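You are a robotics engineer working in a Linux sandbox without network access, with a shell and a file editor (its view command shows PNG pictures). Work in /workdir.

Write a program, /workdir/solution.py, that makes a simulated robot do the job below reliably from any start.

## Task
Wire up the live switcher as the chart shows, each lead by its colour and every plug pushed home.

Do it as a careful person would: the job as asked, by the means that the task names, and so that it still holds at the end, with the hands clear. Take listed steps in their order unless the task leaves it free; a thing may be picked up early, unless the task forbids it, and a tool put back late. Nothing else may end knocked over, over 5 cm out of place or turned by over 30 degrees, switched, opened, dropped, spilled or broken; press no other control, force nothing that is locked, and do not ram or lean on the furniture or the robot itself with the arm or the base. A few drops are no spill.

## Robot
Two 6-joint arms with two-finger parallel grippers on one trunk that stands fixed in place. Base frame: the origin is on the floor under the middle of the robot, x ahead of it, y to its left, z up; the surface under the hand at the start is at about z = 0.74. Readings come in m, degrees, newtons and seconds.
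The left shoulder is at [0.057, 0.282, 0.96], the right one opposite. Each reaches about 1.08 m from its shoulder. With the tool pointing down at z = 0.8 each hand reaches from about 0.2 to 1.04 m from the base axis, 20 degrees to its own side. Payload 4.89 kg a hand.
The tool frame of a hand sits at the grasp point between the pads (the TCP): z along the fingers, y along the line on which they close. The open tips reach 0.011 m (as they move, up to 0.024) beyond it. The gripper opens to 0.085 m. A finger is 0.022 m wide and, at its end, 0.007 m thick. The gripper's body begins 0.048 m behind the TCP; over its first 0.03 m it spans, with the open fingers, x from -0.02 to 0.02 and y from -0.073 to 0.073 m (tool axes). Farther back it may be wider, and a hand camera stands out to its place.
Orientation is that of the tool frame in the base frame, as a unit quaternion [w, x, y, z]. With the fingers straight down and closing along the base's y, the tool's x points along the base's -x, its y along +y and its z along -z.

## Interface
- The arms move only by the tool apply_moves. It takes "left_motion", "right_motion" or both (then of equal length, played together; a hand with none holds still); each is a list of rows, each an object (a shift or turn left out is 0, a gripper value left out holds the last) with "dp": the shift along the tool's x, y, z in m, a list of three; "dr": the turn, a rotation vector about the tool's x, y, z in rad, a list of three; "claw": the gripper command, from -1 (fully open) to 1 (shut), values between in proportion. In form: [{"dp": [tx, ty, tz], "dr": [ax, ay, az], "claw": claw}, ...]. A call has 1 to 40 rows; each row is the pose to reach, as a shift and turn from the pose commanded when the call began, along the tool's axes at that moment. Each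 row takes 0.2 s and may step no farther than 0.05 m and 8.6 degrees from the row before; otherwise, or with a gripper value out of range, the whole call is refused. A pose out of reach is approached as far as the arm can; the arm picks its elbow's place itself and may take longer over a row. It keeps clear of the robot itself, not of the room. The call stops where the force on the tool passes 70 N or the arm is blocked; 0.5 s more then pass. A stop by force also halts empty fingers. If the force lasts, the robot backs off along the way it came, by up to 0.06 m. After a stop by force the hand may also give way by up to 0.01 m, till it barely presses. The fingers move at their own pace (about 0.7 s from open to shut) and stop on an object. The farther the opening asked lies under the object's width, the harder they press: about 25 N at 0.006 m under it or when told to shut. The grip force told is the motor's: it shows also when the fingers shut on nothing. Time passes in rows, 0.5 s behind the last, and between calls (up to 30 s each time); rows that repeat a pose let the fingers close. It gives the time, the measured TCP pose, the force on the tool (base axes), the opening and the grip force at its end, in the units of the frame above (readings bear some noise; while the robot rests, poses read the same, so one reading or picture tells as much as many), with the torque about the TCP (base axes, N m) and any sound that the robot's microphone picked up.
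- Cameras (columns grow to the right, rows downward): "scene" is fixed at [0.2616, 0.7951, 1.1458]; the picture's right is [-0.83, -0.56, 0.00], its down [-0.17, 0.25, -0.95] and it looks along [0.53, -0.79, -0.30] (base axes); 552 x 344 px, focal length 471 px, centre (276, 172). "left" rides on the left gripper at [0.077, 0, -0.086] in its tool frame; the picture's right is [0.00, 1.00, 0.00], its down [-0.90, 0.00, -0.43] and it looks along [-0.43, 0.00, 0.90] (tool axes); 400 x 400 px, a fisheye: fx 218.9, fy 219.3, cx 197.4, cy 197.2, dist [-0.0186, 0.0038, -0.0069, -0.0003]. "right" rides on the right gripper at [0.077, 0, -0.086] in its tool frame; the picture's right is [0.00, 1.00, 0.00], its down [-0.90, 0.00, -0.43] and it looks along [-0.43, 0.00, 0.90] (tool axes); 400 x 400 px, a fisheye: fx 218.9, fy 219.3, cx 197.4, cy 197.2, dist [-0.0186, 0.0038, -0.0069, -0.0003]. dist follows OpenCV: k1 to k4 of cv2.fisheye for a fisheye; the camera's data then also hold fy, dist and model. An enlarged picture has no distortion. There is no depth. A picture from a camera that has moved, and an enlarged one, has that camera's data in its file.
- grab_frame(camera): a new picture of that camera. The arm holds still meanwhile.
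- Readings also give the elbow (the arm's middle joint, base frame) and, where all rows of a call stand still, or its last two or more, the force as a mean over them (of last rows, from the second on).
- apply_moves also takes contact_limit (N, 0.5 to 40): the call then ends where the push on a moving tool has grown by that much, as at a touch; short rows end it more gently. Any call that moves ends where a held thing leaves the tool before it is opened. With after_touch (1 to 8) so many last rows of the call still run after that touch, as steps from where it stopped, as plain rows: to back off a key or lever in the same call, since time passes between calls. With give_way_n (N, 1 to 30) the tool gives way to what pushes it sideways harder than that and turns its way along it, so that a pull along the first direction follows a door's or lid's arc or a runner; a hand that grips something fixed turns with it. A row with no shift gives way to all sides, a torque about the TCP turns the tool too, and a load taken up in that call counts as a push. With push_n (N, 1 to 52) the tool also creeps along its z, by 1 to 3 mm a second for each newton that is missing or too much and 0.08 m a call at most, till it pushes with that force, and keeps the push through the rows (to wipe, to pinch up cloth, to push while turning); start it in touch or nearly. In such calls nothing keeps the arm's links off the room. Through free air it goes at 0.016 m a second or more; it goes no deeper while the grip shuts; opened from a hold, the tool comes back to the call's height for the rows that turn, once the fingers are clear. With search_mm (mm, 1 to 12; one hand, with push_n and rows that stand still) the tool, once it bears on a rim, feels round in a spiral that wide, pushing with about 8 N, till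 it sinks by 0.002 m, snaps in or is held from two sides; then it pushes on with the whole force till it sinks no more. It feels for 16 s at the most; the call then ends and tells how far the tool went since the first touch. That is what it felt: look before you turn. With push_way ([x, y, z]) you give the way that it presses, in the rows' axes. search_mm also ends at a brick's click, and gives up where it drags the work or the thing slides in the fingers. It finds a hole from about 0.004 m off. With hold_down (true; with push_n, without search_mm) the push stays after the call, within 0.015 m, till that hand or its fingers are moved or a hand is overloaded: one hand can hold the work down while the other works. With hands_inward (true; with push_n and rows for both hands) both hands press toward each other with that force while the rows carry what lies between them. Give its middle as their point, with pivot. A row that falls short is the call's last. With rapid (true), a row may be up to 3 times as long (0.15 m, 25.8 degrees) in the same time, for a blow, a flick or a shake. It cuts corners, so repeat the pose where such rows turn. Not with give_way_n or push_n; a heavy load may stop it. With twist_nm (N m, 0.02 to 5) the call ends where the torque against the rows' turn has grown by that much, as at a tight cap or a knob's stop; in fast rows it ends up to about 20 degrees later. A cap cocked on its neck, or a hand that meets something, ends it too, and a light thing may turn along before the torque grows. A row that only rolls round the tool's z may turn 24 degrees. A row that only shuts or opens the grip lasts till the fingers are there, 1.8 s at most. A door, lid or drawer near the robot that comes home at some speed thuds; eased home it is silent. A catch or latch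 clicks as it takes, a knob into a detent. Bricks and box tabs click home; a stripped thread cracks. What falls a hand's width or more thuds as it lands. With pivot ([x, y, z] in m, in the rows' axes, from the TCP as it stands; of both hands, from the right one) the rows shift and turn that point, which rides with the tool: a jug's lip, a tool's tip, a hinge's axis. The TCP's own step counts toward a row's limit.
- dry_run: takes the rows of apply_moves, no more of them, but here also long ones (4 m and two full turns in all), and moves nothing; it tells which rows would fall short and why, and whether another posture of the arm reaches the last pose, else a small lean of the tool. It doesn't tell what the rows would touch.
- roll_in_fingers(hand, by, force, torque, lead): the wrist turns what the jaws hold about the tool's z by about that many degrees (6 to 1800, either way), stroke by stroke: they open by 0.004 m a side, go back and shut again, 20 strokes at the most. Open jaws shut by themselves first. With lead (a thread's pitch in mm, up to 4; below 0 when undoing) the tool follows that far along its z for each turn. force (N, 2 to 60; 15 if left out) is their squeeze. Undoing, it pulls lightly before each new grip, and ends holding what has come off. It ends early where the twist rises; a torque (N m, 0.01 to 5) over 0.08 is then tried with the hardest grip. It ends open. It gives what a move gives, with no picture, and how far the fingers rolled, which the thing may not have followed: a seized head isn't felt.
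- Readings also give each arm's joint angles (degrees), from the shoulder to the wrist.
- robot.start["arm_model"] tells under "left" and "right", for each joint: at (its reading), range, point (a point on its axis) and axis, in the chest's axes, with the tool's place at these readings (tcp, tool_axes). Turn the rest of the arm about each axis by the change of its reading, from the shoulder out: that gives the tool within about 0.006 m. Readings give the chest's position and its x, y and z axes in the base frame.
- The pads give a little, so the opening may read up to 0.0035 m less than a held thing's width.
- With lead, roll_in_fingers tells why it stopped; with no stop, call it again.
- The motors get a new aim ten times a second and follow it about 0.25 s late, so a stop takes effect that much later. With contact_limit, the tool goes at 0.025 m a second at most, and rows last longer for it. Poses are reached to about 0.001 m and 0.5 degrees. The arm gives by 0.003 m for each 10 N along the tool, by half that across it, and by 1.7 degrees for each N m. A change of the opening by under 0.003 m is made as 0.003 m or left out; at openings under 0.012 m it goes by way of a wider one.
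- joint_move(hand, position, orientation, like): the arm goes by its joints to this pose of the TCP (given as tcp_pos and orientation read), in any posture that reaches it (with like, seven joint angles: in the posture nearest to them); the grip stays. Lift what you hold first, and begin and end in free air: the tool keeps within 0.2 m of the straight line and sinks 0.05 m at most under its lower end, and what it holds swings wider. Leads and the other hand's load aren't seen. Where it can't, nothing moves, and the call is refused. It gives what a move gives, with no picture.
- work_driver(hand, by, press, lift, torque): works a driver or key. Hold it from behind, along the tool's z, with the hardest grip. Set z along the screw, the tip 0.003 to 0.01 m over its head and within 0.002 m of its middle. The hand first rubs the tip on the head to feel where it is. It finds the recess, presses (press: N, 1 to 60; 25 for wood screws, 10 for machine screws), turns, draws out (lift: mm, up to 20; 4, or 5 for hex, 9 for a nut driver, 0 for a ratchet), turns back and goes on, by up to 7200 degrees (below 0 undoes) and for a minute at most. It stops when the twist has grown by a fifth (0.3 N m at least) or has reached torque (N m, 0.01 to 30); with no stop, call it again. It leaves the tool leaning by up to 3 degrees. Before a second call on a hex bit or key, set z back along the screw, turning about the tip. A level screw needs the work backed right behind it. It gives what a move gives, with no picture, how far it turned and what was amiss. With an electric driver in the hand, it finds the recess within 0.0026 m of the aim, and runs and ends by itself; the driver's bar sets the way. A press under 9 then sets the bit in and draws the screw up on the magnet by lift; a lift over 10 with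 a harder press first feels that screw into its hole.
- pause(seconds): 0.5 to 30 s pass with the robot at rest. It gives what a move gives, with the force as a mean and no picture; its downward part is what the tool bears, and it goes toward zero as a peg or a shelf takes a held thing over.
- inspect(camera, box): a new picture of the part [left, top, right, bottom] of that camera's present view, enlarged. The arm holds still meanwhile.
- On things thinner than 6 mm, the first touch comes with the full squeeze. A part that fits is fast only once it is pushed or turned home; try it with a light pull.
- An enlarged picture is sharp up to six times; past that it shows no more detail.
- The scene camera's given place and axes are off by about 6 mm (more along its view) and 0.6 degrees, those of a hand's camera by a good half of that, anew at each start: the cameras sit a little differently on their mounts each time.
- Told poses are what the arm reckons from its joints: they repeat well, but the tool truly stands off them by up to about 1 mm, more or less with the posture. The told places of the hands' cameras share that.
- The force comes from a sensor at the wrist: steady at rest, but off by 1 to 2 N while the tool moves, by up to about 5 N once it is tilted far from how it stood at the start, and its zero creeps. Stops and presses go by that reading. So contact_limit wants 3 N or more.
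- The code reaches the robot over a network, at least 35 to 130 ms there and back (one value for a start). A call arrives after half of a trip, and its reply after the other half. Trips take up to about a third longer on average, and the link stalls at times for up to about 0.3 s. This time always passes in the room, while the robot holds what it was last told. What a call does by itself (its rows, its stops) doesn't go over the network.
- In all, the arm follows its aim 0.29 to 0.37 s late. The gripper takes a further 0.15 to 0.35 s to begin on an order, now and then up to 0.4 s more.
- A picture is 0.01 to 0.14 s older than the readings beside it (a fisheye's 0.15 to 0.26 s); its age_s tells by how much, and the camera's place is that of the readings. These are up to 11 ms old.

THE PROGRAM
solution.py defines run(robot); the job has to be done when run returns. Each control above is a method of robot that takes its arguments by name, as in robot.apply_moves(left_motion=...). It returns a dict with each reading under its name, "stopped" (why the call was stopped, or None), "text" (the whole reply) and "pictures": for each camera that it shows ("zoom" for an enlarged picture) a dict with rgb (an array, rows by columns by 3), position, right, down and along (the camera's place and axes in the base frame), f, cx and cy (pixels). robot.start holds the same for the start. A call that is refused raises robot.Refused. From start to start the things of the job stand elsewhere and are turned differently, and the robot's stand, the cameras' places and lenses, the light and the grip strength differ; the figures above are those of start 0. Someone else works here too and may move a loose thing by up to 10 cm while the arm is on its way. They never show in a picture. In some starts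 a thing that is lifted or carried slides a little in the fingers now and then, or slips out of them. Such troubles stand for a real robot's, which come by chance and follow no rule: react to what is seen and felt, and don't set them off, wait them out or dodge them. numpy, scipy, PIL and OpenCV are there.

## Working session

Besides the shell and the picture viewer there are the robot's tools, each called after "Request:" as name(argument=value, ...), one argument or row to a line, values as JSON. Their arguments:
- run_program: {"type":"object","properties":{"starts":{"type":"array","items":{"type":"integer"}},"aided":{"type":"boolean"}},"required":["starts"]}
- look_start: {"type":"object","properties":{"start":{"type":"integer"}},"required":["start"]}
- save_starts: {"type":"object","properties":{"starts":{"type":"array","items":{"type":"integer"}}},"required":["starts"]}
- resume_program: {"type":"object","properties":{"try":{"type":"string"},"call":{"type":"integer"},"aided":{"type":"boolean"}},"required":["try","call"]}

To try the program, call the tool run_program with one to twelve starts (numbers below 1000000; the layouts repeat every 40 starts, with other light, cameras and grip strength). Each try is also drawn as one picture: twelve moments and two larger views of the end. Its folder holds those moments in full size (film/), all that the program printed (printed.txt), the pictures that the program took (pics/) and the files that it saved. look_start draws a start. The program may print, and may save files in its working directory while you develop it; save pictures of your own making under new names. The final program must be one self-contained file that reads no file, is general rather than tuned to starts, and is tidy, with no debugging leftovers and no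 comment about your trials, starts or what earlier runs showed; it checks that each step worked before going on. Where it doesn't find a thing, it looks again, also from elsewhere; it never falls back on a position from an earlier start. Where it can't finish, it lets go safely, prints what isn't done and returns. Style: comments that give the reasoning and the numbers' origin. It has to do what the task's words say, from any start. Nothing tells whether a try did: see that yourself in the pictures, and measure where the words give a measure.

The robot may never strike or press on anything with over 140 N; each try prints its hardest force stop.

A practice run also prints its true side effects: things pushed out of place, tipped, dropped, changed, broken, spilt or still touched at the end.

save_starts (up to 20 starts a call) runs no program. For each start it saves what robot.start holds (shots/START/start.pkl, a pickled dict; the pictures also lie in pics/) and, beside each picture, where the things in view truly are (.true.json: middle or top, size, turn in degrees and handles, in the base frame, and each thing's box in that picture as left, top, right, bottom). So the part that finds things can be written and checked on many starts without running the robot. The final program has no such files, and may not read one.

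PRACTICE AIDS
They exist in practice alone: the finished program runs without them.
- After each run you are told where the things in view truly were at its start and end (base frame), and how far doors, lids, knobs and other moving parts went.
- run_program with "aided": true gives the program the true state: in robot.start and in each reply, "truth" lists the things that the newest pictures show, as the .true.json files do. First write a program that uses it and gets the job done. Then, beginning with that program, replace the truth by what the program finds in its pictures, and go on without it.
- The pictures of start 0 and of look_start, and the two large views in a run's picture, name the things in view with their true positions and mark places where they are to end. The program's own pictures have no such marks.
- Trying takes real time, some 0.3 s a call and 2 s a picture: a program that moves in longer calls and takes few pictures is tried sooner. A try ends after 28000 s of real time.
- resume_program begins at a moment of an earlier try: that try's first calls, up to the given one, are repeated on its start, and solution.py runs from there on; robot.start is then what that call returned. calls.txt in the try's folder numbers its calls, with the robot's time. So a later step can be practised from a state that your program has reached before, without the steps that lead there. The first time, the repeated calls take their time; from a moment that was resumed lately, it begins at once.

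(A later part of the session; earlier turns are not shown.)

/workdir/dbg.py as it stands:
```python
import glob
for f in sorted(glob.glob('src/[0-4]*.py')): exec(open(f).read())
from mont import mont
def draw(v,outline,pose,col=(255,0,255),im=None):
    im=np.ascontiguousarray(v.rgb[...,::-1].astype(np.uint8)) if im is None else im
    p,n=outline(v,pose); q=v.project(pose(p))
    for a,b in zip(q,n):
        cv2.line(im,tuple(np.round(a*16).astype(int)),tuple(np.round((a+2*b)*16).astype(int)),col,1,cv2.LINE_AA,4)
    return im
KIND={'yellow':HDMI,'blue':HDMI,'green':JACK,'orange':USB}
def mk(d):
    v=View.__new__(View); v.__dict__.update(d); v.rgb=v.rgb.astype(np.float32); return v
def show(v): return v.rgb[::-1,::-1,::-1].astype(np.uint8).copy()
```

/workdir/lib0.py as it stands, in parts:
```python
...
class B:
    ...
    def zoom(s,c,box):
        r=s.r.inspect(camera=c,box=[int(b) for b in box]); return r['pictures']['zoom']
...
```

```bash
cd /workdir && cat src/30_sockets.py src/40_reading.py src/50_hand.py
```

```text
# ---------------------------------------------------------------- finding sockets
# A socket's frame sits in the mouth of its hole, x pointing in.

def hole_rim(kind, grown=0.0):
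    """Corners of a hole's rim, in order round it."""
    half_y, half_z = np.array(kind.hole) / 2 + grown
    if kind.round:
        return ring(0.0, half_y, half_z, 16)
    return np.array([[0, half_y, half_z], [0, -half_y, half_z], [0, -half_y, -half_z], [0, half_y, -half_z]])


def hole_outline(kind):
    rim = hole_rim(kind)
    return lambda view, pose: along_segments(view, pose, rim, np.roll(rim, -1, 0), 0.0007)


def hole_contrast(view, kind, places, yaw=0.0):
    """How much lighter (log) the plate is than the hole, if a socket were at each place."""
    light = np.log(blur(view.rgb.mean(2), max(0.6, 0.0005 * view.scale(places.reshape(-1, 3).mean(0)))) + 8)

    def levels(points):
        return view.look_up(light, places[..., None, :] + points @ turn("z", yaw).T)

    hole = levels(np.vstack([hole_rim(kind, -0.0018), [0, 0, 0]]))
    frame = hole_rim(kind, 0.0026)
    plate = levels(frame if kind.round else np.vstack([frame, (frame + np.roll(frame, 1, 0)) / 2]))
    return plate.min(-1) - hole.max(-1)


def socket_spots(view):
    """Dark holes in light plates at socket height: (contrast, place, kind), the clearest first."""
    places = grid(view.place[0] + np.arange(0.14, 0.5, 0.0015),
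                  view.place[1] + np.arange(-0.2, 0.2, 0.001), [DESK + SOCKET_HEIGHT])
    kinds = (HDMI, JACK)                # at this distance a USB hole looks like an HDMI one
    contrasts = np.array([hole_contrast(view, kind, places) for kind in kinds])
    best = contrasts.max(0) * view.shows(view.project(places))
    peaks = (best == ndimage.maximum_filter(best, 19)) & (best > 0.15)
    spots = zip(best[peaks], places[peaks], [kinds[k] for k in contrasts.argmax(0)[peaks]])
    return sorted(spots, key=lambda spot: -spot[0])


def face_yaw(view, place):
    """The turn of a device's face: that at which its level edges line up best."""
    light = np.log(blur(view.rgb.mean(2), 0.8) + 20)
    face = grid([0.0], np.arange(-0.034, 0.0341, 0.001), np.arange(-SOCKET_HEIGHT - 0.004, 0.034, 0.0004))
    yaws = np.arange(-30, 30.1, 0.5)
    sharpness = [np.sum(np.diff(view.look_up(light, Pose(place, turn("z", yaw))(face)).mean(0)) ** 2)
                 for yaw in yaws]
    return yaws[np.argmax(ndimage.gaussian_filter1d(sharpness, 1.5))]


def fit_socket(view, kind, guess, within):
    """The pose of the socket near a guess, and the share of its rim that is seen there."""
    steps = np.arange(-within, within + 1e-4, 0.0007)
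    places = guess(grid(1.5 * steps, steps, [0.0]))
    contrast = hole_contrast(view, kind, places, guess.yaw)
    if contrast.max() < 0.1:
        return guess, 0.0
    guess = Pose(places.reshape(-1, 3)[contrast.argmax()], guess.R)
    light = view.rgb.mean(2)
    plate = np.median(view.look_up(light, guess(hole_rim(kind, 0.0026))))
    return fit_pose(view, -np.minimum(light / plate, 1.2), hole_outline(kind), guess,
                    [0.005, 0.005, 1e-6, 1e-6, 1e-6, 1e-6], (0.0015, 0.001, 0.0006), 0.06)


# ---------------------------------------------------------------- reading labels and the chart

def line_of_text(ink, width=None):
    """Crops writing (1 on 0) to its extent and scales it to 14 pixels in height."""
    per_row = (ink > 0.5).sum(1)
    runs, _ = ndimage.label(per_row > 0.12 * per_row.max())
    rows = runs == 1 + np.bincount(runs, per_row)[1:].argmax()
    columns = np.flatnonzero((ink[rows] > 0.5).any(0))
    ink = ink[rows, columns[0]:columns[-1] + 1]
    width = width or max(8, round(14 * ink.shape[1] / ink.shape[0]))
    ink = blur(cv2.resize(ink, (width, 14), interpolation=cv2.INTER_AREA), 0.8)
    return (ink - ink.mean()) / (ink.std() + 1e-6)


def unlikeness(seen, phrase):
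    """Mean squared difference from the phrase in plain strokes, whose letters may stretch."""
    canvas = np.zeros((70, 45 * len(phrase)), np.uint8)
    cv2.putText(canvas, phrase, (8, 55), cv2.FONT_HERSHEY_SIMPLEX, 1.6, 255, 4, cv2.LINE_AA)
    drawn = line_of_text(canvas.astype(np.float32) / 255, seen.shape[1])
    costs = np.mean((seen.T[:, None] - drawn.T) ** 2, -1)
    best = np.r_[costs[0, :2], np.full(len(costs) - 2, np.inf)]
    for column in costs[1:]:        # each column seen moves on by one drawn column, or by 0 or 2 at a price
        earlier = np.r_[np.inf, np.inf, best]
        best = column + np.min([earlier[1:-1], earlier[2:] + 0.1, earlier[:-2] + 0.1], 0)
    return best[-2:].min() / len(costs)


def read(patch, phrases):
    """Which of the phrases a patch of one line of print shows, or None."""
    ground = np.median(np.r_[patch[0], patch[-1], patch[:, 0], patch[:, -1]])
    ink = np.abs(patch - ground)
    ink = np.clip(ink / (np.percentile(ink, 95) + 1e-6), 0, 1).astype(np.float32)
    if not (ink > 0.5).any():
        return None
    seen = line_of_text(ink)
    (first, phrase), (second, _) = sorted((unlikeness(seen, phrase), phrase) for phrase in phrases)[:2]
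    return phrase if first < 0.7 and second > 1.08 * first else None


def read_label(view, socket):
    """The word between a socket's plate and the top of its device."""
    face = grid([0.0], np.arange(0.0205, -0.0205, -0.0003), np.arange(0.0275, 0.0105, -0.0003))
    return read(view.look_up(view.rgb[..., 1], socket(face)).T, LABELS)


def paper_tint(view, colour):
    paper = cv2.dilate(blur(view.rgb, 1.5), np.ones((25, 25), np.uint8))
    return tint(view.rgb, blur(paper, 6) + 1, colour)


def chart_bar(view, colour):
    """The pixel in the middle of the thick line of this colour, which is some 50 pixels long."""
    lines = cv2.blur(np.minimum(paper_tint(view, colour), 4), (45, 3))
    score = lines - np.maximum(np.roll(lines, 7, 0), np.roll(lines, -7, 0))
    return np.array(np.unravel_index(score.argmax(), score.shape)[::-1], float)


def read_box(view, colour, phrases):
    """The text inside the frame of this colour. The hand's camera hangs upside down."""
    frame = cv2.dilate((paper_tint(view, colour) > 0.7).astype(np.uint8), np.ones((3, 3), np.uint8))
    areas, _ = ndimage.label(ndimage.binary_fill_holes(frame) & (frame == 0))
    sizes = np.bincount(areas.ravel())[1:]
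    if not len(sizes) or sizes.max() < 4000:
        return None
    pixels = np.argwhere(areas == 1 + sizes.argmax())[:, ::-1]
    corners = [pixels[np.argmax(pixels @ way)] for way in ([1, 1], [-1, 1], [-1, -1], [1, -1])]
    flatten = cv2.getPerspectiveTransform(np.float32(corners), np.float32([[-2, -6], [302, -6], [302, 76], [-2, 76]]))
    return read(cv2.warpPerspective(view.rgb.mean(2), flatten, (300, 70)), phrases)


# ---------------------------------------------------------------- a hand with its camera

FULL_OPENING = 0.085


class Trouble(Exception):
    """A step did not work; the message says what was seen or felt."""


class SocketMoved(Trouble):
    pass


class Hand:
    def __init__(self, robot, side):
        self.robot, self.side = robot, side
        self.outward = 1 if side == "left" else -1
        self.shut = self.heard_snap = False
        self.take(robot.start)
        # The start's picture and pose tell where any point falls in this camera at any later pose.
        self.lens, self.lens_pose = View(robot.start["pictures"][side]), self.pose
        self.camera_shift, self.desk_colour = np.zeros(3), None

    def take(self, reply):
        w, x, y, z = reply[self.side + "_orientation"]
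        self.pose = Pose(reply[self.side + "_tcp_pos"], Rotation.from_quat([x, y, z, w]).as_matrix())
        self.gap, self.stopped = reply[self.side + "_finger_gap"], reply.get("stopped")
        self.heard_snap |= bool(re.search(r"heard.*(snap|click)", reply.get("text", "")))

    def call(self, control, **arguments):
        try:
            return getattr(self.robot, control)(**arguments)
        except self.robot.Refused as refusal:
            raise Trouble(f"{control} was refused: {refusal}") from refusal

    def play(self, rows, **options):
        self.take(self.call("apply_moves", **{self.side + "_motion": rows}, **options))
        return not self.stopped

    def claw(self, opening):
        self.shut = opening == 0
        return {"claw": 1 - 2 * opening / FULL_OPENING}

    def grip(self, opening):
        self.play([self.claw(opening)] * 3)

    def move(self, *targets, opening=None, pace=0.035, **options):
        """Straight lines through the poses, `pace` metres a row; False if it was stopped."""
        path = [self.pose]
        for target in targets:
            start = path[-1]
            distance, angle = gap_between(start, target)
            spin = Rotation.from_matrix(start.R.T @ target.R).as_rotvec()
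            count = int(max(distance / pace, angle / 7)) + 1        # a row may turn 8.6 degrees
            path += [Pose(start.p + share * (target.p - start.p),
                          start.R @ Rotation.from_rotvec(share * spin).as_matrix())
                     for share in np.arange(1, count + 1) / count]
        grip = {} if opening is None else self.claw(opening)
        for first in range(1, len(path), 37):                       # a call takes 40 rows
            steps = [self.pose.inverse() * pose for pose in path[first:first + 37]]
            rows = [{"dp": step.p.tolist(), "dr": Rotation.from_matrix(step.R).as_rotvec().tolist(), **grip}
                    for step in steps]
            if not self.play(rows + rows[-1:] * 3, **options):      # the repeats let the arm settle
                return False
        return True

    def go(self, *targets, **options):
        """A move through what should be free air."""
        if not self.move(*targets, **options):
            raise Trouble(f"the {self.side} hand was {self.stopped}")
        if gap_between(self.pose, targets[-1])[0] > 0.002:
            self.take(self.call("pause", seconds=0.6))
            self.move(targets[-1], **options)
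        distance, angle = gap_between(self.pose, targets[-1])
        if distance > 0.008 or angle > 4:
            raise Trouble(f"the {self.side} hand fell short by {distance:.3f} m and {angle:.0f} degrees")

    def carry(self, *targets):
        """Slowly, and stopping before a caught cord can shift a device, which takes 10 N."""
        self.go(*targets, pace=0.01, contact_limit=8)

    def picture(self, control, name, **options):
        """A picture taken at rest: a fisheye's is 0.2 s older than the place told with it."""
        for _ in range(3):
            before = self.pose
            picture = self.call(control, camera=self.side, **options)["pictures"][name]
            self.pose = View(picture).pose * self.lens.pose.inverse() * self.lens_pose
            if gap_between(before, self.pose)[0] < 0.0004:
                break
        return View(picture, self.pose.R @ self.camera_shift, self.desk_colour)

    def look_around(self):
        return self.picture("grab_frame", self.side)

    def look(self, point, radius):
        """An enlarged picture of what lies within `radius` of a point."""
        point = (self.lens_pose * self.pose.inverse())(point - self.pose.R @ self.camera_shift)
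        half = np.clip(self.lens.focal[0] * radius / np.linalg.norm(point - self.lens.place), 22, 130)
        middle = np.clip(self.lens.project(point), half, np.array(self.lens.rgb.shape[1::-1]) - half)
        box = np.round(np.r_[middle - half, middle + half]).astype(int)
        return self.picture("inspect", "zoom", box=box.tolist())
```

```bash
cd /workdir && cat src/60_job.py
```

```text
# ---------------------------------------------------------------- the job

TIP_REACH = 0.0238      # of the fingertips beyond the TCP, with the jaws 0.03 m open or less
LEAN = 15               # keeps the wrist back from the devices and shows plug and hole together
PLAY = 0.012            # of the open jaws round a plug: the gap to the next plug takes finger and half of this
MOST_TROUBLES = 24


@dataclass
class Socket:
    name: str
    kind: Kind
    pose: Pose
    half_width: float   # of the piece of face that belongs to it
    plugged: bool = False


def hand_points(opening):
    """The outside of fingers, body and camera in the tool's frame, as told and as pictures show it."""
    back = np.array([0, 0.01, 0.02, 0.03, 0.0375, 0.045, 0.051, 0.07, 0.087, 0.11, 0.15, 0.25])
    wide = np.r_[opening / 2 + np.array([7, 9, 11, 14, 16, 30, 32]) / 1000, 0.058, 0.064, 0.06, 0.045, 0.045]
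    deep = np.interp(back, [0.0375, 0.05, 0.09, 0.11], [0.011, 0.02, 0.02, 0.04])
    corners = grid([-1, 0, 1], [-1, -0.7, -0.4, 0.4, 0.7, 1], [0.0]).reshape(-1, 3)
    points = [corners * [x, y, 0] + [0, 0, TIP_REACH - z] for x, y, z in zip(deep, wide, back)]
    return np.vstack([*points, 0.022 * grid([-1, 1], [-1, 1], [-1, 1]).reshape(-1, 3) + [0.077, 0, -0.086]])


def gripping(place, yaw, lean=LEAN, tips_at=DESK):
    """The tool's pose with `place` (x, y) between the fingertips, their lowest edge at `tips_at`."""
    axes = tool_axes(yaw, lean)
    tcp = np.array([place[0], place[1], 0.0]) - (TIP_REACH - 0.003) * axes[:, 2]
    tcp[2] = tips_at + TIP_REACH * np.cos(np.radians(lean)) + 0.009 * np.sin(np.radians(abs(lean)))
    return Pose(tcp, axes)


class Job:
    def __init__(self, robot):
        self.hands = [Hand(robot, "left"), Hand(robot, "right")]
        self.sockets = {}           # by the name that the chart uses
        self.leads = {}             # colour: the names of its two sockets
        self.failures = Counter()   # by socket name

    # ------------------------------------------------------------ getting about

    def hand_for(self, y):
        return self.hands[0 if y > 0 else 1]

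    @property
    def middle(self):
        """The middle of the switcher's row of sockets."""
        return np.mean([s.pose.p for s in self.sockets.values() if s.name not in DEVICES], 0)

    def home(self, hand):
        """High and to its own side, with half of the desk in view and the other hand's way free."""
        return Pose([self.middle[0] - 0.14, self.middle[1] + 0.25 * hand.outward, DESK + 0.22], tool_axes(0, LEAN))

    def route(self, start, target, height):
        """Up, back from the devices by half a hand's width, along them, and in and down again."""
        lane = min((socket.pose.p[0] for socket in self.sockets.values()), default=np.inf) - 0.07
        high = [Pose(np.maximum(pose.p, [-np.inf, -np.inf, DESK + height]), pose.R) for pose in (start, target)]
        back = [Pose(np.minimum(pose.p, [lane, np.inf, np.inf]), pose.R) for pose in high]
        return high[0], *back, high[1], target

    def travel(self, hand, target, opening=FULL_OPENING):
        """Takes an empty hand to a pose, with the other one out of its way."""
        other = self.hands[hand is self.hands[0]]
        if (other.pose.p[1] - target.p[1]) * other.outward < 0.3:
            aside = Pose([0.6, target.p[1] + 0.36 * other.outward, DESK + 0.24], tool_axes(0, LEAN))
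            other.go(*self.route(other.pose, aside, 0.11))
        hand.go(*self.route(hand.pose, target, 0.11), opening=opening)

    def room_for(self, tool, opening):
        """The hand's least distance from devices and plugged plugs, on its way straight down to here."""
        points, room = tool(hand_points(opening)), np.inf
        for socket in self.sockets.values():
            kind, (x, y, z) = socket.kind, socket.pose.inverse()(points).T
            # The cases end 0.033 m above their sockets; what stands on them is 0.03 m back from the face.
            beside = np.abs(y) - socket.half_width
            room = min(room, np.max([-x, beside, z - 0.033], 0).min(), np.maximum(0.03 - x, beside).min())
            if socket.plugged:
                beyond = [-x - kind.length - BOOT, np.abs(y) - kind.width / 2, z - kind.height / 2]
                room = min(room, np.max(beyond, 0).min())
        return room

    # ------------------------------------------------------------ looking the job over

    def calibrate(self, hand):
        """Finds how the camera sits on its mount, and what the desk's colour is to it."""
        best = 0.0
        for y in (0.25, 0.35, 0.18):
            hand.go(Pose([0.64, y * hand.outward, DESK + 0.12], tool_axes(0, 0)), opening=FULL_OPENING)
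            view = hand.look(hand.pose.p, 0.055)
            offset, share = camera_offset(view, hand.pose, hand.gap)
            if share > best:
                best, hand.camera_shift = share, hand.camera_shift + offset
                patch = grid(np.arange(0.69, 0.78, 0.003), hand.pose.p[1] + np.arange(-0.05, 0.05, 0.003), [DESK])
                hand.desk_colour = np.median(view.look_up(view.rgb, patch).reshape(-1, 3), 0)
            if share > 0.6:
                return
        if best < 0.3:
            raise Trouble(f"the {hand.side} camera doesn't show its fingers clearly")

    def sockets_in_view(self, hand, found):
        """Adds the labelled holes ahead of a hand to `found` as (label, round, pose)."""
        view = hand.look([hand.pose.p[0] + 0.18, hand.pose.p[1], DESK + 0.05], 0.2)
        for contrast, place, kind in socket_spots(view)[:14]:
            # Print on a device's top seems to stand in a wedge behind its hole.
            known = any(behind > -0.02 and abs(aside) < 0.02 + 0.7 * max(behind - 0.02, 0)
                        for behind, aside, _ in (place - pose.p for _, _, pose in found))
            if known or contrast < 0.2:
                continue
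            close = hand.look(place, 0.05)
            pose, share = fit_socket(close, kind, Pose(place, turn("z", face_yaw(close, place))), 0.003)
            label = read_label(close, pose) if share > 0.5 else None
            if label:
                found.append((label, kind.round, pose))

    def name_sockets(self, found):
        """Holes that stand in a row are the switcher's; a lone one belongs to a small device."""
        for label, is_round, pose in found:
            in_row = any(abs(np.linalg.norm(other.p - pose.p) - SOCKET_PITCH) < 0.012 for _, _, other in found)
            if in_row and label in PORTS and PORTS[label].round == is_round:
                yield Socket("SWITCHER " + label, PORTS[label], pose, 0.026)
            for name, (kind, word, width) in DEVICES.items():
                if not in_row and word == label and kind.round == is_round:
                    yield Socket(name, kind, pose, width / 2)

    def find_sockets(self):
        """Looks along the row of devices, from other places again until every socket is known."""
        plugged = {name: socket for name, socket in self.sockets.items() if socket.plugged}
        found = [(None, None, socket.pose) for socket in plugged.values()]
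        for x, sideways in ((0.68, (0.12, 0.38)), (0.70, (0.0, 0.25, 0.5)), (0.60, (0.06, 0.31, 0.56))):
            for hand in self.hands:
                for y in sideways:
                    self.travel(hand, Pose([x, y * hand.outward, DESK + 0.18], tool_axes(0, 38)))
                    self.sockets_in_view(hand, found)
            named = {socket.name: socket for socket in self.name_sockets(found)} | plugged
            self.sockets |= named
            if len(named) == len(PORTS) + len(DEVICES):
                return
        if all(name in DEVICES for name in self.sockets):
            raise Trouble("the switcher wasn't found")

    def read_chart(self):
        """The chart stands behind the switcher: a row is a device, a coloured bar and a port."""
        for hand, aside, back in ((1, 0.0, 0.13), (0, 0.0, 0.13), (1, -0.06, 0.18), (0, 0.06, 0.18)):
            hand, board = self.hands[hand], self.middle + [0.27, 0, 0.09]
            self.travel(hand, Pose(self.middle + [-back, aside, 0.25], tool_axes(0, 60)))
            view = hand.look(board, 0.26)
            for colour in [colour for colour in HUES if colour not in self.leads]:
                ray = view.ray(chart_bar(view, colour))
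                bar = view.place + ray * (board[0] - view.place[0]) / ray[0]
                # The boxes' middles lie 0.1 m to either side of the bar's.
                device = read_box(hand.look(bar + [0, 0.1, 0], 0.115), colour, DEVICES)
                port = read_box(hand.look(bar - [0, 0.1, 0], 0.115), colour, ["SWITCHER " + p for p in PORTS])
                if device and port and DEVICES[device][0] is PORTS[port.removeprefix("SWITCHER ")]:
                    self.leads[colour] = (device, port)
                    print(f"chart: {device} - {colour} - {port}")
            if len(self.leads) == len(HUES):
                return

    # ------------------------------------------------------------ choosing what to do next

    def ends(self, colour):
        """A lead's sockets, from right to left."""
        known = [self.sockets[name] for name in self.leads[colour] if name in self.sockets]
        return sorted(known, key=lambda socket: socket.pose.p[1])

    def open_ends(self, colour):
        return [socket for socket in self.ends(colour) if not socket.plugged]

    def on_free_desk(self, place):
        local = [(socket.pose.inverse()(place), socket.half_width) for socket in self.sockets.values()]
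        return -0.26 < place[0] - self.middle[0] < 0.15 and all(x < 0 or abs(y) > half for (x, y, _), half in local)

    def survey(self):
        """The loose plugs by colour. Where one is missing, the fingers may hide it: look from elsewhere."""
        lying = {colour: [] for colour in self.leads if self.open_ends(colour)}

        def missing(colour):
            return len(lying[colour]) < len(self.open_ends(colour))

        for hand in self.hands:
            self.travel(hand, self.home(hand))
        for ahead, outward in ((0, 0), (0.03, 0.13), (-0.06, -0.1)):
            for hand in self.hands:
                if not any(map(missing, lying)):
                    return lying
                if outward:
                    self.travel(hand, self.home(hand).shifted([ahead, outward * hand.outward, 0]))
                view = hand.look_around()
                for colour in filter(missing, lying):
                    kind = self.ends(colour)[0].kind
                    for place in plug_spots(view, colour, kind)[:4]:
                        fresh = all(np.linalg.norm(place - plug.p) > 0.02 for plug in lying[colour])
                        if fresh and missing(colour) and self.on_free_desk(place):
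                            plug, share = find_plug(hand.look(place, 0.05), colour, kind, place)
                            if share > 0.55:
                                lying[colour].append(plug)
        return lying

    def choose(self, lying):
        """The next colour, socket and plug (None if it wasn't seen).

        Short leads come first: they lie on top, and the long ones then pass round their loops.
        """
        options = []
        for colour, plugs in lying.items():
            ends = self.open_ends(colour)
            span = self.ends(colour)[-1].pose.p[1] - self.ends(colour)[0].pose.p[1]
            plugs = sorted(plugs, key=lambda plug: plug.p[1]) + [None] * (len(ends) - len(plugs))
            if plugs[0] and not plugs[-1] and plugs[0].p[1] > ends[0].pose.p[1] + span / 2:
                plugs.reverse()
            for socket, plug in zip(ends, plugs):
                cost = 2 * span + 0.1 * self.failures[socket.name]
                if plug is None:
                    cost += 0.3
                else:
                    cost += abs(plug.p[1] - socket.pose.p[1]) + 0.15 * (not self.plan_grasp(plug, socket.kind))
                options.append((cost, colour, socket, plug))
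        return min(options, key=lambda option: option[0])[1:]

    # ------------------------------------------------------------ taking and moving a plug

    def plan_hand(self, place, yaw, opening):
        """The tool's pose with its fingers on the desk round a place, or None if it has no room there."""
        tools = (gripping(place, yaw, lean) for lean in (LEAN, 25, 35) if abs(yaw) < 115)
        return next((tool for tool in tools if self.room_for(tool, opening) > 0.004), None)

    def plan_grasp(self, plug, kind):
        return self.plan_hand(plug([-0.002, 0, 0]), plug.yaw, kind.width + PLAY)

    def pinch(self, hand, tool, width):
        """Feels for the desk, or a cord on it, and shuts the jaws just above on a thing of this width."""
        hand.carry(tool.shifted(0.04 * UP))
        hand.move(tool.shifted(-0.003 * UP), pace=0.005, contact_limit=4)
        short = hand.pose.p[2] - tool.p[2]
        if short > CORD + 0.0015:
            raise Trouble(f"the fingers met something {short:.3f} m above the desk")
        hand.move(tool.shifted((short + 0.0012) * UP))
        hand.grip(0)
        if not -0.0035 < hand.gap - width < 0.002:      # the pads give, so the opening reads short
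            raise Trouble(f"the jaws shut to {hand.gap:.4f} m instead of {width:.4f} m")

    def pick(self, hand, colour, kind, plug):
        """Takes hold of a lying plug; gives its pose in the tool's frame."""
        self.travel(hand, self.plan_grasp(plug, kind).shifted(0.085 * UP), kind.width + PLAY)
        plug, share = find_plug(hand.look(plug.p, 0.055), colour, kind, plug.p)
        tool = self.plan_grasp(plug, kind)
        if share < 0.5 or tool is None:
            raise Trouble(f"the {colour} plug isn't where it was")
        self.pinch(hand, tool, kind.width)
        # Shutting has centred the plug and lined it up with the pads.
        held = hand.pose.inverse() * plug
        tipped = np.degrees(np.arctan2(held.R[2, 0], -held.R[0, 0]))
        return Pose(held.p * [1, 0, 1], turn("y", tipped) @ np.diag([-1.0, 1.0, -1.0]))

    def pull_clear(self, hand, colour, socket, plug):
        """Draws a plug that is hidden or can't be taken out in front of its socket, by its cord."""
        end = plug([-socket.kind.length / 2 - BOOT, 0, 0]) if plug else socket.pose.p
        others = [other.pose.p for other in self.ends(colour) if other is not socket and other.plugged]

        def best_hold(view, near):
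            for spot in sorted(cord_spots(view, colour), key=lambda spot: np.linalg.norm(spot.p - near)):
                # Near a plugged end the cord hangs in the air.
                lies = self.on_free_desk(spot.p) and all(np.linalg.norm(spot.p - p) > 0.12 for p in others)
                for yaw in (spot.yaw, spot.yaw - np.copysign(180, spot.yaw)):
                    tool = lies and np.linalg.norm(spot.p - end) > 0.015 and self.plan_hand(spot.p, yaw, 0.02)
                    if tool:
                        return spot.p, yaw, tool
            raise Trouble(f"the {colour} cord can't be taken either")

        self.travel(hand, Pose([self.middle[0] - 0.14, end[1], DESK + 0.22], tool_axes(0, LEAN)))
        place, _, tool = best_hold(hand.look_around(), end)
        self.travel(hand, tool.shifted(0.085 * UP), 0.02)
        place, yaw, tool = best_hold(hand.look(place, 0.06), place)
        hand.go(tool.shifted(0.085 * UP))
        self.pinch(hand, tool, CORD)
        # Turn the cord's end toward the devices as far as the wrist goes, with the plug 0.1 m from them.
        goal_yaw = 0 if heading(yaw) @ (end - place) > 0 else np.copysign(100, -yaw)
        goal = gripping(socket.pose([-0.11 - min(np.linalg.norm(end - place), 0.06), 0, 0]), goal_yaw)
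        drawn = hand.pose.shifted([min(goal.p[0] - hand.pose.p[0], 0), 0, 0.01])
        # High enough for the plug to hang clear of its neighbours; a cord that gets taut ends a leg early.
        for pose in (drawn, *self.route(drawn, goal.shifted(0.02 * UP), 0.13)):
            hand.move(pose, pace=0.01, contact_limit=6)
        self.lay_down(hand)

    def let_go(self, hand):
        hand.grip(min(hand.gap + 0.011, FULL_OPENING) if hand.shut else hand.gap)
        hand.move(hand.pose.shifted([-0.015, 0, 0.065]), pace=0.02)

    def lay_down(self, hand):
        """Puts what a hand holds on the desk, away from the devices, and lifts the hand clear."""
        if hand.shut and hand.gap > 0.002 and hand.pose.p[2] > DESK + 0.035:
            faces = [s.pose.p[0] for s in self.sockets.values() if abs(s.pose.p[1] - hand.pose.p[1]) < 0.12]
            back = max(hand.pose.p[0] + 0.11 - min(faces, default=np.inf), 0)
            hand.move(hand.pose.shifted([-back, 0, 0]), pace=0.01, contact_limit=8)
            down = DESK + TIP_REACH + 0.003 - hand.pose.p[2]
            hand.move(hand.pose.shifted(down * UP), pace=0.005, contact_limit=4)
        if hand.pose.p[2] < DESK + 0.1 or hand.shut:
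            self.let_go(hand)

    # ------------------------------------------------------------ plugging in

    def line_up(self, hand, colour, socket, grasped):
        """Sets the plug straight before its hole, from one picture that shows both.

        Gives the tool's pose with the tip in the hole's mouth, and the plug's pose in the tool's frame.
        """
        kind = socket.kind
        for _ in range(4):
            view = hand.look(hand.pose(grasped([0.02, 0, 0])), 0.04)
            held, share = held_plug(view, colour, kind, hand.pose, grasped)
            if share < 0.45 or hand.gap < kind.width - 0.004:
                raise Trouble(f"the {colour} plug is no longer between the fingers")
            pose, share = fit_socket(view, kind, socket.pose, 0.007)
            if share < 0.45:
                raise SocketMoved(f"the socket {socket.name} isn't where it was")
            socket.pose, way = pose, pose.R[:, 0]
            mouth = pose * Pose([-kind.nose, 0, 0]) * held.inverse()
            if self.room_for(mouth.shifted(kind.tip * way), kind.width) < 0:
                raise Trouble(f"the {colour} plug sits so that the hand would meet a device")
            before = mouth.shifted(-0.022 * way)        # from nearer, the plug hides the hole
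            distance, angle = gap_between(hand.pose, before)
            if distance < 0.003 and angle < 2.5:
                break
            hand.carry(before)
        return mouth, held

    def touch(self, hand, mouth, way):
        hand.move(mouth.shifted(-0.007 * way), pace=0.005, contact_limit=4)
        hand.move(mouth.shifted(-0.005 * way), contact_limit=4)     # anew from rest, for the last 0.5 mm
        hand.move(mouth.shifted(0.002 * way), pace=0.001, contact_limit=3)

    def push_home(self, hand, socket, held):
        """Pushes until the latch snaps; a light device first slides back to the rail behind it."""
        way = socket.pose.R[:, 0]
        for force in (20, 26, 32):
            hand.play([{}] * 10, push_n=force, push_way=(hand.pose.R.T @ way).tolist())
            if hand.heard_snap:
                break
        socket.plugged |= hand.heard_snap
        # The plug tells where the face is now, and the rail has squared a device that slid.
        face = hand.pose(held([socket.kind.length / 2 if socket.plugged else socket.kind.nose, 0, 0]))
        slid = (face - socket.pose.p) @ way > 0.006
        socket.pose = Pose([*face[:2], DESK + SOCKET_HEIGHT], np.eye(3) if slid else socket.pose.R)

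    def insert(self, hand, colour, socket, grasped):
        front = socket.pose * Pose([-0.03 - socket.kind.nose, 0, 0]) * grasped.inverse()
        hand.carry(*self.route(hand.pose, front, 0.09))     # the fingertips pass over plugged plugs
        # The hole takes a tip that is 1.5 mm off, so these aims leave no gap between them.
        for aside, up in ((0, 0), (0, -0.002), (0, 0.002), (0.002, 0), (-0.002, 0)):
            mouth, held = self.line_up(hand, colour, socket, grasped)
            way, hand.heard_snap = socket.pose.R[:, 0], False
            self.touch(hand, mouth.shifted(socket.pose.R @ [0, aside, up]), way)
            self.push_home(hand, socket, held)
            if socket.plugged:
                return self.let_go(hand)
            hand.move(hand.pose.shifted(-(socket.kind.tip + 0.02) * way), pace=0.004, contact_limit=35)
        raise Trouble(f"the {colour} plug didn't snap into {socket.name}")

    def plug_next(self):
        colour, socket, plug = self.choose(self.survey())
        hand = self.hand_for(np.mean([pose.p[1] for pose in (socket.pose, plug) if pose]))
        try:
            # After two failures with a plug as it lies, it gets a new place.
            if plug and self.plan_grasp(plug, socket.kind) and self.failures[socket.name] % 3 < 2:
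                self.insert(hand, colour, socket, self.pick(hand, colour, socket.kind, plug))
                print(f"{colour} plug snapped into {socket.name}")
            else:
                self.pull_clear(hand, colour, socket, plug)
                self.failures[socket.name] += self.failures[socket.name] % 3 == 2
        except Trouble:
            self.failures[socket.name] += 1
            raise

    def check(self, colour, socket):
        """Looks whether later work has pulled a plug out, and pushes one that stands proud home again."""
        hand, kind = self.hand_for(socket.pose.p[1]), socket.kind
        seat = socket.pose * Pose([-kind.length / 2, 0, 0])
        for aside in (0.0, 0.04):
            self.travel(hand, gripping(seat([-0.02, aside, 0]), seat.yaw, tips_at=DESK + 0.11), kind.width + PLAY)
            view = hand.look(seat.p, 0.055)
            plug, share = find_plug(view, colour, kind, seat.p, [seat.yaw])
            if share > 0.5:
                break
        if share <= 0.5:
            socket.plugged = fit_socket(view, kind, socket.pose, 0.012)[1] < 0.6
        elif seat.inverse()(plug.p)[0] < -0.004:
            tool = gripping(plug([-0.002, 0, 0]), seat.yaw, tips_at=seat.p[2] - kind.height / 2)
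            hand.carry(tool.shifted(0.05 * UP), tool)
            hand.grip(0)
            self.push_home(hand, socket, hand.pose.inverse() * plug)
            self.let_go(hand)

    # ------------------------------------------------------------ the whole

    def work(self):
        for hand in self.hands:
            self.calibrate(hand)
        self.find_sockets()
        self.read_chart()
        moved = False
        for _ in range(2 * len(self.leads) + MOST_TROUBLES):
            try:
                if moved:
                    self.find_sockets()
                    moved = False
                if any(map(self.open_ends, self.leads)):
                    self.plug_next()
                    continue
                for colour in self.leads:
                    for socket in self.ends(colour):
                        self.check(colour, socket)
                if not any(map(self.open_ends, self.leads)):
                    break
            except Trouble as trouble:
                print("once more, as", trouble)
                moved |= isinstance(trouble, SocketMoved)
                for hand in self.hands:
                    self.lay_down(hand)
        for hand in self.hands:
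            self.travel(hand, self.home(hand))

    def left_undone(self):
        undone = [f"the {colour} lead (its row of the chart wasn't read)" for colour in HUES if colour not in self.leads]
        return undone + [f"the {colour} plug at {name}" for colour, names in self.leads.items() for name in names
                         if not (name in self.sockets and self.sockets[name].plugged)]


def run(robot):
    job = Job(robot)
    try:
        job.work()
    except Trouble as trouble:
        print("giving up, as", trouble)
        for hand in job.hands:
            with suppress(Trouble):
                job.lay_down(hand)
    undone = job.left_undone()
    print("not done: " + "; ".join(undone) if undone else "done: every plug is home")
```

```bash
cd /workdir && cat dev/log.py && cat sm.py sv.py && ls runs | tail -20
```

```text
# ---- development logging only
import pickle, time as _time
_run = run
_L = {'views': [], 'T': {}, 'n': 0, 't': 0}
_LOG = open('log.txt', 'w')
def _say(*a): print(f"[{_L['n']} t={_L['t']:.0f}]", *a, file=_LOG, flush=True)
def _f(p): return '(' + ' '.join(f'{x:.4f}' for x in p) + ')'
def _pose(P):
    if P is None: return 'None'
    e = Rotation.from_matrix(P.R).as_euler('ZYX', degrees=True)
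    return f"{_f(P.p)} y{e[0]:.1f} p{e[1]:.1f} r{e[2]:.1f}"
def _truth(name, near):
    c = [t for t in _L.get('last', []) if t['name'] == name]
    if not c: return ''
    t = min(c, key=lambda t: np.linalg.norm(np.array(t['centre']) - near))
    return f"TRUE {t['centre']} y{t['yaw']+90:.0f} tilt{t['tilt']}"
def _keep(tag, view, **k):
    d = dict(view.__dict__); d['rgb'] = d['rgb'].astype(np.uint8); _L['views'].append((tag, _L['n'], d, k))
def run(robot):
    class R:
        start = robot.start; Refused = robot.Refused
        def __getattr__(s, name):
            def call(**k):
                r = getattr(robot, name)(**k); _L['n'] += 1; _L['t'] = r.get('t', _L['t'])
                if 'truth' in r and r.get('pictures'): _L['last'] = r['truth']
                extra = [l for l in r.get('text', '').splitlines() if 'heard' in l or 'felt' in l or 'short' in l or 'left the' in l]
                h = 'left' if 'left_motion' in k else 'right'
                if k.get('contact_limit') == 3: _L['touch'].append((r[h + '_tcp_pos'], bool(r.get('stopped'))))
                if 'push_n' in k or extra or (r.get('stopped') and k.get('contact_limit', 9) > 4):
                    _say('  call', {a: b for a, b in k.items() if 'motion' not in a and a != 'push_way'}, r.get(h + '_tcp_pos'), r.get(h + '_wrist_force'), str(r.get('stopped'))[:110], [e[:160] for e in extra])
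                return r
            return call
    g = globals()
    def wrap(name, after, owner=None):
        f = getattr(owner, name) if owner else g[name]
        def w(*a, **k):
            r = f(*a, **k); after(r, *a, **k); return r
        setattr(owner, name, w) if owner else g.__setitem__(name, w)
    def before(name, fn, owner):
        f = getattr(owner, name)
        def w(*a, **k): fn(*a, **k); return f(*a, **k)
        setattr(owner, name, w)
    names = {HDMI: 'HDMI', USB: 'USB', JACK: 'JACK'}
    def a_lying(r, view, colour, kind, near, yaws=None):
        _keep('check' if yaws else 'lying', view, kind=names[kind], pose=(r[0].p, r[0].R), share=r[1], colour=colour, near=near)
        if yaws: _say(f'  check {colour} {r[1]:.2f}', ((r[0].p - near) * 1000).round(1))
    wrap('find_plug', a_lying)
    def a_held(r, view, colour, kind, tool, expected):
        P = tool * r[0]; _keep('held', view, kind=names[kind], pose=(P.p, P.R), share=r[1], colour=colour, tool=(tool.p, tool.R), expected=(expected.p, expected.R))
        c = P([(kind.tip - BOOT) / 2, 0, 0]); d = expected.inverse() * r[0]
        _say(f'  held {r[1]:.2f} mid', _pose(Pose(c, P.R)), 'chg', (d.p * 1000).round(1), f'{gap_between(expected, r[0])[1]:.0f}deg', _truth(colour + ' plug', c))
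    wrap('held_plug', a_held)
    def a_sock(r, view, kind, guess, within):
        if within > .003: _say(f'  socket {r[1]:.2f}', _f(r[0].p), f'y{r[0].yaw:.1f} chg', ((r[0].p - guess.p) * 1000).round(1))
        _keep('sock' if within > .003 else 'sock0', view, kind=names[kind], pose=(r[0].p, r[0].R), share=r[1])
    wrap('fit_socket', a_sock)
    wrap('cord_spots', lambda r, view, colour: _keep('cord', view, pts=np.array([p.p for p in r]).reshape(-1, 3), colour=colour))
    wrap('calibrate', lambda r, s, h: _say('calib', h.side, (h.camera_shift * 1000).round(1), h.desk_colour.round()), Job)
    wrap('find_sockets', lambda r, s: _say('sockets', '; '.join(f"{n.replace('SWITCHER','sw')} {k.pose.p[0]:.3f} {k.pose.p[1]:.3f} {k.pose.yaw:.0f}" for n, k in s.sockets.items())), Job)
    wrap('survey', lambda r, s: _say('survey', '; '.join(c[0] + ' ' + ', '.join(f"{p.p[0]:.3f} {p.p[1]:.3f} {p.yaw:.0f}" for p in ps) for c, ps in r.items())), Job)
    wrap('choose', lambda r, s, l: _say('CHOOSE', r[0], r[1].name, _pose(r[2])), Job)
    wrap('look_around', lambda r, h: _keep('survey', r, side=h.side), Hand)
    wrap('pinch', lambda r, s, h, tool, w: _say(f'  pinched {h.side} {(h.pose.p[2]-tool.p[2])*1000:.1f} above, gap {h.gap}', _pose(h.pose)), Job)
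    before('pull_clear', lambda *a: _say('PULL CLEAR'), Job)
    before('touch', lambda s, h, mouth, way: _L.update(touch=[], mouth=mouth, way=way), Job)
    def rel(p): return ((np.array(p) - _L['mouth'].p) @ turn('z', Pose([0,0,0], np.c_[_L['way'], UP, UP]).yaw) * 1000).round(1)
    wrap('touch', lambda r, s, h, mouth, way: _say('  touch', *[f"{rel(p)}{'' if st else ' free'}" for p, st in _L['touch']]), Job)
    wrap('push_home', lambda r, s, h, k, held: _say('  PLUGGED' if k.plugged else '  MISSED', k.name, _f(k.pose.p), rel(h.pose.p), f"{gap_between(h.pose, _L['mouth'])[1]:.1f}deg"), Job)
    _init = Trouble.__init__
    def init(s, *a): _say('TROUBLE', str(a[0])[:200]); _init(s, *a)
    Trouble.__init__ = init
    _p = print
    g['print'] = lambda *a, **k: None if (not k and (str(a[0]).startswith('chart') or 'snapped' in str(a[0]))) else _p(*[str(x)[:130] if not k else x for x in a], **k)
    try: _run(R())
    finally:
        pickle.dump(_L['views'], open('views.pkl', 'wb')); _say('cpu', round(_time.process_time()))
# sm.py RUN -> short summary per start
import sys,glob,re
for d in sorted(glob.glob(f'runs/{sys.argv[1]}_*'),key=lambda d:int(d.split('start')[1])):
    try: L=open(d+'/log.txt').read().splitlines()
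    except Exception: print(d,'no log'); continue
    print('==',d.split('/')[1],'plugged',sum('PLUGGED' in l for l in L),'missed',sum('MISSED' in l for l in L),'pull',sum('PULL' in l for l in L),L[-1])
    if len(sys.argv)>2:
        for l in L:
            if re.search(sys.argv[2],l): print('  ',l[:170])
# sv.py RUNDIR tag [from to] -> v/a.png
from dbg import *
import sys,pickle
V=pickle.load(open(f'runs/{sys.argv[1]}/views.pkl','rb')); tags=sys.argv[2].split(',')
lo,hi=(int(sys.argv[3]),int(sys.argv[4])) if len(sys.argv)>3 else (0,9999)
K={'HDMI':HDMI,'USB':USB,'JACK':JACK}; ims=[];L=[]
for t,n,d,k in V:
    if t in tags and lo<=n<=hi:
        v=mk(d); im=np.ascontiguousarray(v.rgb[...,::-1].astype(np.uint8))
        if 'pose' in k: im=draw(v,(hole_outline if t=='sock' else plug_outline)(K[k['kind']]),Pose(*k['pose']))
        if 'pts' in k:
            for q in v.project(k['pts']): cv2.circle(im,tuple(np.round(q).astype(int)),1,(255,0,255),-1)
        ims.append(im[::-1,::-1].copy()); L.append(f"{n} {k.get('share',0):.2f}")
n=len(ims); cols=4 if n<=12 else 6
mont(ims[:30],cols,'v/a.png',1.0 if n<=12 else .68,L); print(n)
008_start27
008_start42
008_start45
008_start8
009_start19
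010_start19
011_start27
011_start42
011_start45
011_start8
012_start0
013_start0
014_start0
015_start19
016_start13
016_start19
016_start21
016_start25
016_start3
016_start8
```

View /workdir/start0/pics/000_scene.png

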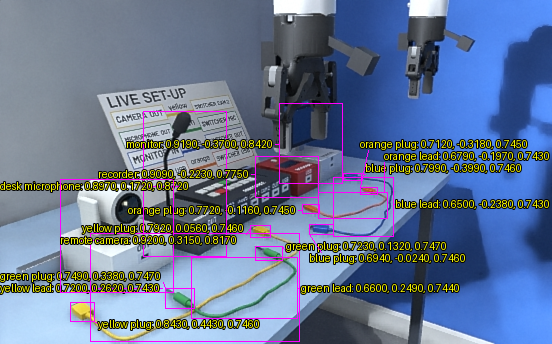

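```bash
cd /workdir && python3 sm.py 016 'TROUBLE|PULL|sockets' | cut -c1-220; cat runs/016_start21/printed.txt | head; ls runs/016_start21 runs/016_start21/pics | head -80; cat dbg.py mont.py
```

```text
== 016_start3 plugged 8 missed 0 pull 0 [283 t=497] cpu 21
   [26 t=24] sockets sw MIC 0.847 0.036 0; sw PHONES 0.847 -0.006 -0; MICROPHONE OUT 0.846 0.121 0; sw CAM 1 0.848 -0.048 0; CAMERA OUT 0.847 0.264 -0; sw OUT 0.851 -0.134 -
   [213 t=346] TROUBLE the fingers met something 0.021 m above the desk
== 016_start8 plugged 8 missed 0 pull 1 [344 t=592] cpu 26
   [27 t=23] sockets sw CAM 1 0.899 -0.050 1; MICROPHONE OUT 0.865 0.117 5; sw PHONES 0.898 -0.007 1; CAMERA OUT 0.893 0.262 1; sw MIC 0.897 0.035 1; sw OUT 0.901 -0.131 0; 
   [150 t=217] TROUBLE the socket RECORDER USB isn't where it was
   [172 t=243] sockets sw CAM 1 0.900 -0.050 1; MICROPHONE OUT 0.899 0.121 0; sw PHONES 0.899 -0.007 1; CAMERA OUT 0.893 0.262 1; sw MIC 0.901 0.034 1; sw OUT 0.902 -0.131 0
   [280 t=444] PULL CLEAR
== 016_start13 plugged 9 missed 0 pull 5 [587 t=985] cpu 62
   [25 t=23] sockets sw PHONES 0.852 0.044 -0; sw MIC 0.853 0.086 0; sw CAM 1 0.852 0.002 -0; MICROPHONE OUT 0.853 0.182 0; sw CAM 2 0.852 -0.039 -0; sw OUT 0.852 -0.081 -0;
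   [138 t=188] PULL CLEAR
   [175 t=258] TROUBLE the fingers met something 0.018 m above the desk
   [187 t=269] PULL CLEAR
   [230 t=343] TROUBLE the left hand was stopped in row 19 (left hand): the force on the tool changed by as much as was asked; the commanded pose now lies on the row's line,
   [245 t=358] PULL CLEAR
   [279 t=423] TROUBLE the fingers met something 0.024 m above the desk
   [327 t=500] TROUBLE the fingers met something 0.026 m above the desk
   [375 t=567] PULL CLEAR
   [458 t=730] TROUBLE the fingers met something 0.025 m above the desk
   [477 t=764] TROUBLE the left hand was stopped in row 9 (left hand): the force on the tool changed by as much as was asked; the commanded pose now lies on the row's line, 
   [486 t=779] PULL CLEAR
   [495 t=800] TROUBLE the jaws shut to 0.0000 m instead of 0.0050 m
   [535 t=883] TROUBLE the left hand was stopped in row 9 (left hand): the force on the tool changed by as much as was asked; the commanded pose now lies on the row's line, 
   [553 t=919] TROUBLE the left hand was stopped in row 10 (left hand): the force on the tool changed by as much as was asked; the commanded pose now lies on the row's line,
== 016_start19 plugged 8 missed 0 pull 0 [278 t=493] cpu 20
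   [25 t=24] sockets MICROPHONE OUT 0.816 0.126 6; CAMERA OUT 0.850 0.266 -0; sw CAM 1 0.848 -0.047 -0; sw PHONES 0.849 -0.006 -0; sw MIC 0.849 0.036 -0; sw OUT 0.848 -0.135
== 016_start21 plugged 6 missed 0 pull 0 [232 t=390] cpu 13
   [25 t=23] sockets sw CAM 1 0.847 -0.049 -0; MICROPHONE OUT 0.848 0.129 -0; CAMERA OUT 0.848 0.263 -0; sw MIC 0.847 0.034 -0; sw PHONES 0.847 -0.007 0; sw CAM 2 0.850 -0.0
== 016_start25 plugged 2 missed 0 pull 0 [132 t=178] cpu 5
   [27 t=24] sockets sw CAM 1 0.850 0.050 0; sw CAM 2 0.850 0.008 0; sw PHONES 0.849 0.092 0; sw OUT 0.850 -0.034 0; sw MIC 0.849 0.134 0; MICROPHONE OUT 0.825 0.221 -0; sw 
not done: the orange lead (its row of the chart wasn't read)
runs/016_start21:
calls.txt
film
film.png
log.txt
pics
printed.txt
solution.py
views.pkl

runs/016_start21/pics:
000_left.json
000_left.png
000_right.json
000_right.png
000_scene.json
000_scene.png
002_zoom.json
002_zoom.png
005_zoom.json
005_zoom.png
007_zoom.json
007_zoom.png
008_zoom.json
008_zoom.png
009_zoom.json
009_zoom.png
010_zoom.json
010_zoom.png
011_zoom.json
011_zoom.png
012_zoom.json
012_zoom.png
013_zoom.json
013_zoom.png
016_zoom.json
016_zoom.png
018_zoom.json
018_zoom.png
019_zoom.json
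019_zoom.png
020_zoom.json
020_zoom.png
021_zoom.json
021_zoom.png
022_zoom.json
022_zoom.png
023_zoom.json
023_zoom.png
026_zoom.json
026_zoom.png
027_zoom.json
027_zoom.png
028_zoom.json
028_zoom.png
030_zoom.json
030_zoom.png
031_zoom.json
031_zoom.png
032_zoom.json
032_zoom.png
033_zoom.json
033_zoom.png
034_zoom.json
034_zoom.png
036_zoom.json
036_zoom.png
037_zoom.json
037_zoom.png
038_zoom.json
038_zoom.png
039_zoom.json
039_zoom.png
040_zoom.json
040_zoom.png
044_zoom.json
044_zoom.png
045_zoom.json
045_zoom.png
046_zoom.json
import glob
for f in sorted(glob.glob('src/[0-4]*.py')): exec(open(f).read())
from mont import mont
def draw(v,outline,pose,col=(255,0,255),im=None):
    im=np.ascontiguousarray(v.rgb[...,::-1].astype(np.uint8)) if im is None else im
    p,n=outline(v,pose); q=v.project(pose(p))
    for a,b in zip(q,n):
        cv2.line(im,tuple(np.round(a*16).astype(int)),tuple(np.round((a+2*b)*16).astype(int)),col,1,cv2.LINE_AA,4)
    return im
KIND={'yellow':HDMI,'blue':HDMI,'green':JACK,'orange':USB}
def mk(d):
    v=View.__new__(View); v.__dict__.update(d); v.rgb=v.rgb.astype(np.float32); return v
def show(v): return v.rgb[::-1,::-1,::-1].astype(np.uint8).copy()
import sys, numpy as np, cv2
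def mont(ims, cols, out, scale=1.0, labels=None):
    ims=[cv2.imread(i) if isinstance(i,str) else i for i in ims]
    ims=[cv2.resize(i,None,fx=scale,fy=scale,interpolation=cv2.INTER_CUBIC if scale>1 else cv2.INTER_AREA) if scale!=1 else i.copy() for i in ims]
    h=max(i.shape[0] for i in ims); w=max(i.shape[1] for i in ims)
    rows=(len(ims)+cols-1)//cols
    M=np.zeros((rows*h,cols*w,3),np.uint8)
    for k,i in enumerate(ims):
        if i.ndim==2: i=cv2.cvtColor(i,cv2.COLOR_GRAY2BGR)
        if labels: cv2.putText(i,str(labels[k]),(4,14),0,0.5,(0,255,255),1)
        M[k//cols*h:k//cols*h+i.shape[0],k%cols*w:k%cols*w+i.shape[1]]=i
    cv2.imwrite(out,M)
if __name__=='__main__':
    mont(sys.argv[4:],int(sys.argv[2]),sys.argv[1],float(sys.argv[3]),[s.split('/')[-1] for s in sys.argv[4:]])
```

```bash
cd /workdir && python3 - <<'E'
import cv2,glob
from mont import mont
ims=[];L=[]
for r,ns in (('016_start21',(26,27,28,36,46,47)),('016_start25',(28,29,30,38,48,49))):
    fs=sorted(glob.glob(f'runs/{r}/pics/*zoom.png'))
    print([f.split('/')[-1][:3] for f in fs[:60]])
E
grep -n "inspect" runs/016_start25/calls.txt | sed -n 20,60p | cut -c1-120
```

```text
['002', '005', '007', '008', '009', '010', '011', '012', '013', '016', '018', '019', '020', '021', '022', '023', '026', '027', '028', '030', '031', '032', '033', '034', '036', '037', '038', '039', '040', '044', '045', '046', '047', '048', '049', '055', '056', '057', '058', '059', '060', '064', '065', '066', '067', '073', '074', '075', '076', '077', '080', '082', '091', '093', '108', '109', '110', '111', '114', '117']
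['002', '005', '006', '008', '009', '010', '011', '012', '013', '014', '015', '017', '019', '020', '021', '024', '025', '026', '027', '029', '030', '033', '034', '035', '036', '037', '038', '039', '040', '041', '042', '049', '050', '051', '052', '053', '054', '055', '056', '057', '058', '067', '068', '069', '070', '071', '072', '073', '074', '075', '076', '080', '081', '082', '083', '084', '085', '086', '087', '093']
26:26 23.7 s inspect
27:27 23.8 s inspect
29:29 28.9 s inspect
30:30 28.9 s inspect
31:31 29.0 s inspect
32:32 29.1 s inspect
33:33 29.2 s inspect
34:34 29.3 s inspect
35:35 29.4 s inspect
36:36 29.5 s inspect
37:37 29.6 s inspect
38:38 29.7 s inspect
43:43 41.2 s inspect
44:44 41.3 s inspect
45:45 41.3 s inspect
46:46 41.4 s inspect
47:47 41.5 s inspect
48:48 41.6 s inspect
49:49 41.7 s inspect
50:50 41.8 s inspect
51:51 41.9 s inspect
52:52 42.0 s inspect
59:59 55.6 s inspect
60:60 55.7 s inspect
61:61 55.8 s inspect
62:62 55.9 s inspect
63:63 56.0 s inspect
64:64 56.0 s inspect
65:65 56.1 s inspect
66:66 56.2 s inspect
67:67 56.3 s inspect
68:68 56.4 s inspect
71:71 64.0 s inspect
72:72 64.1 s inspect
73:73 64.2 s inspect
74:74 64.2 s inspect
75:75 64.3 s inspect
76:76 64.4 s inspect
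77:77 64.5 s inspect
78:78 64.6 s inspect
83:83 71.7 s inspect
```

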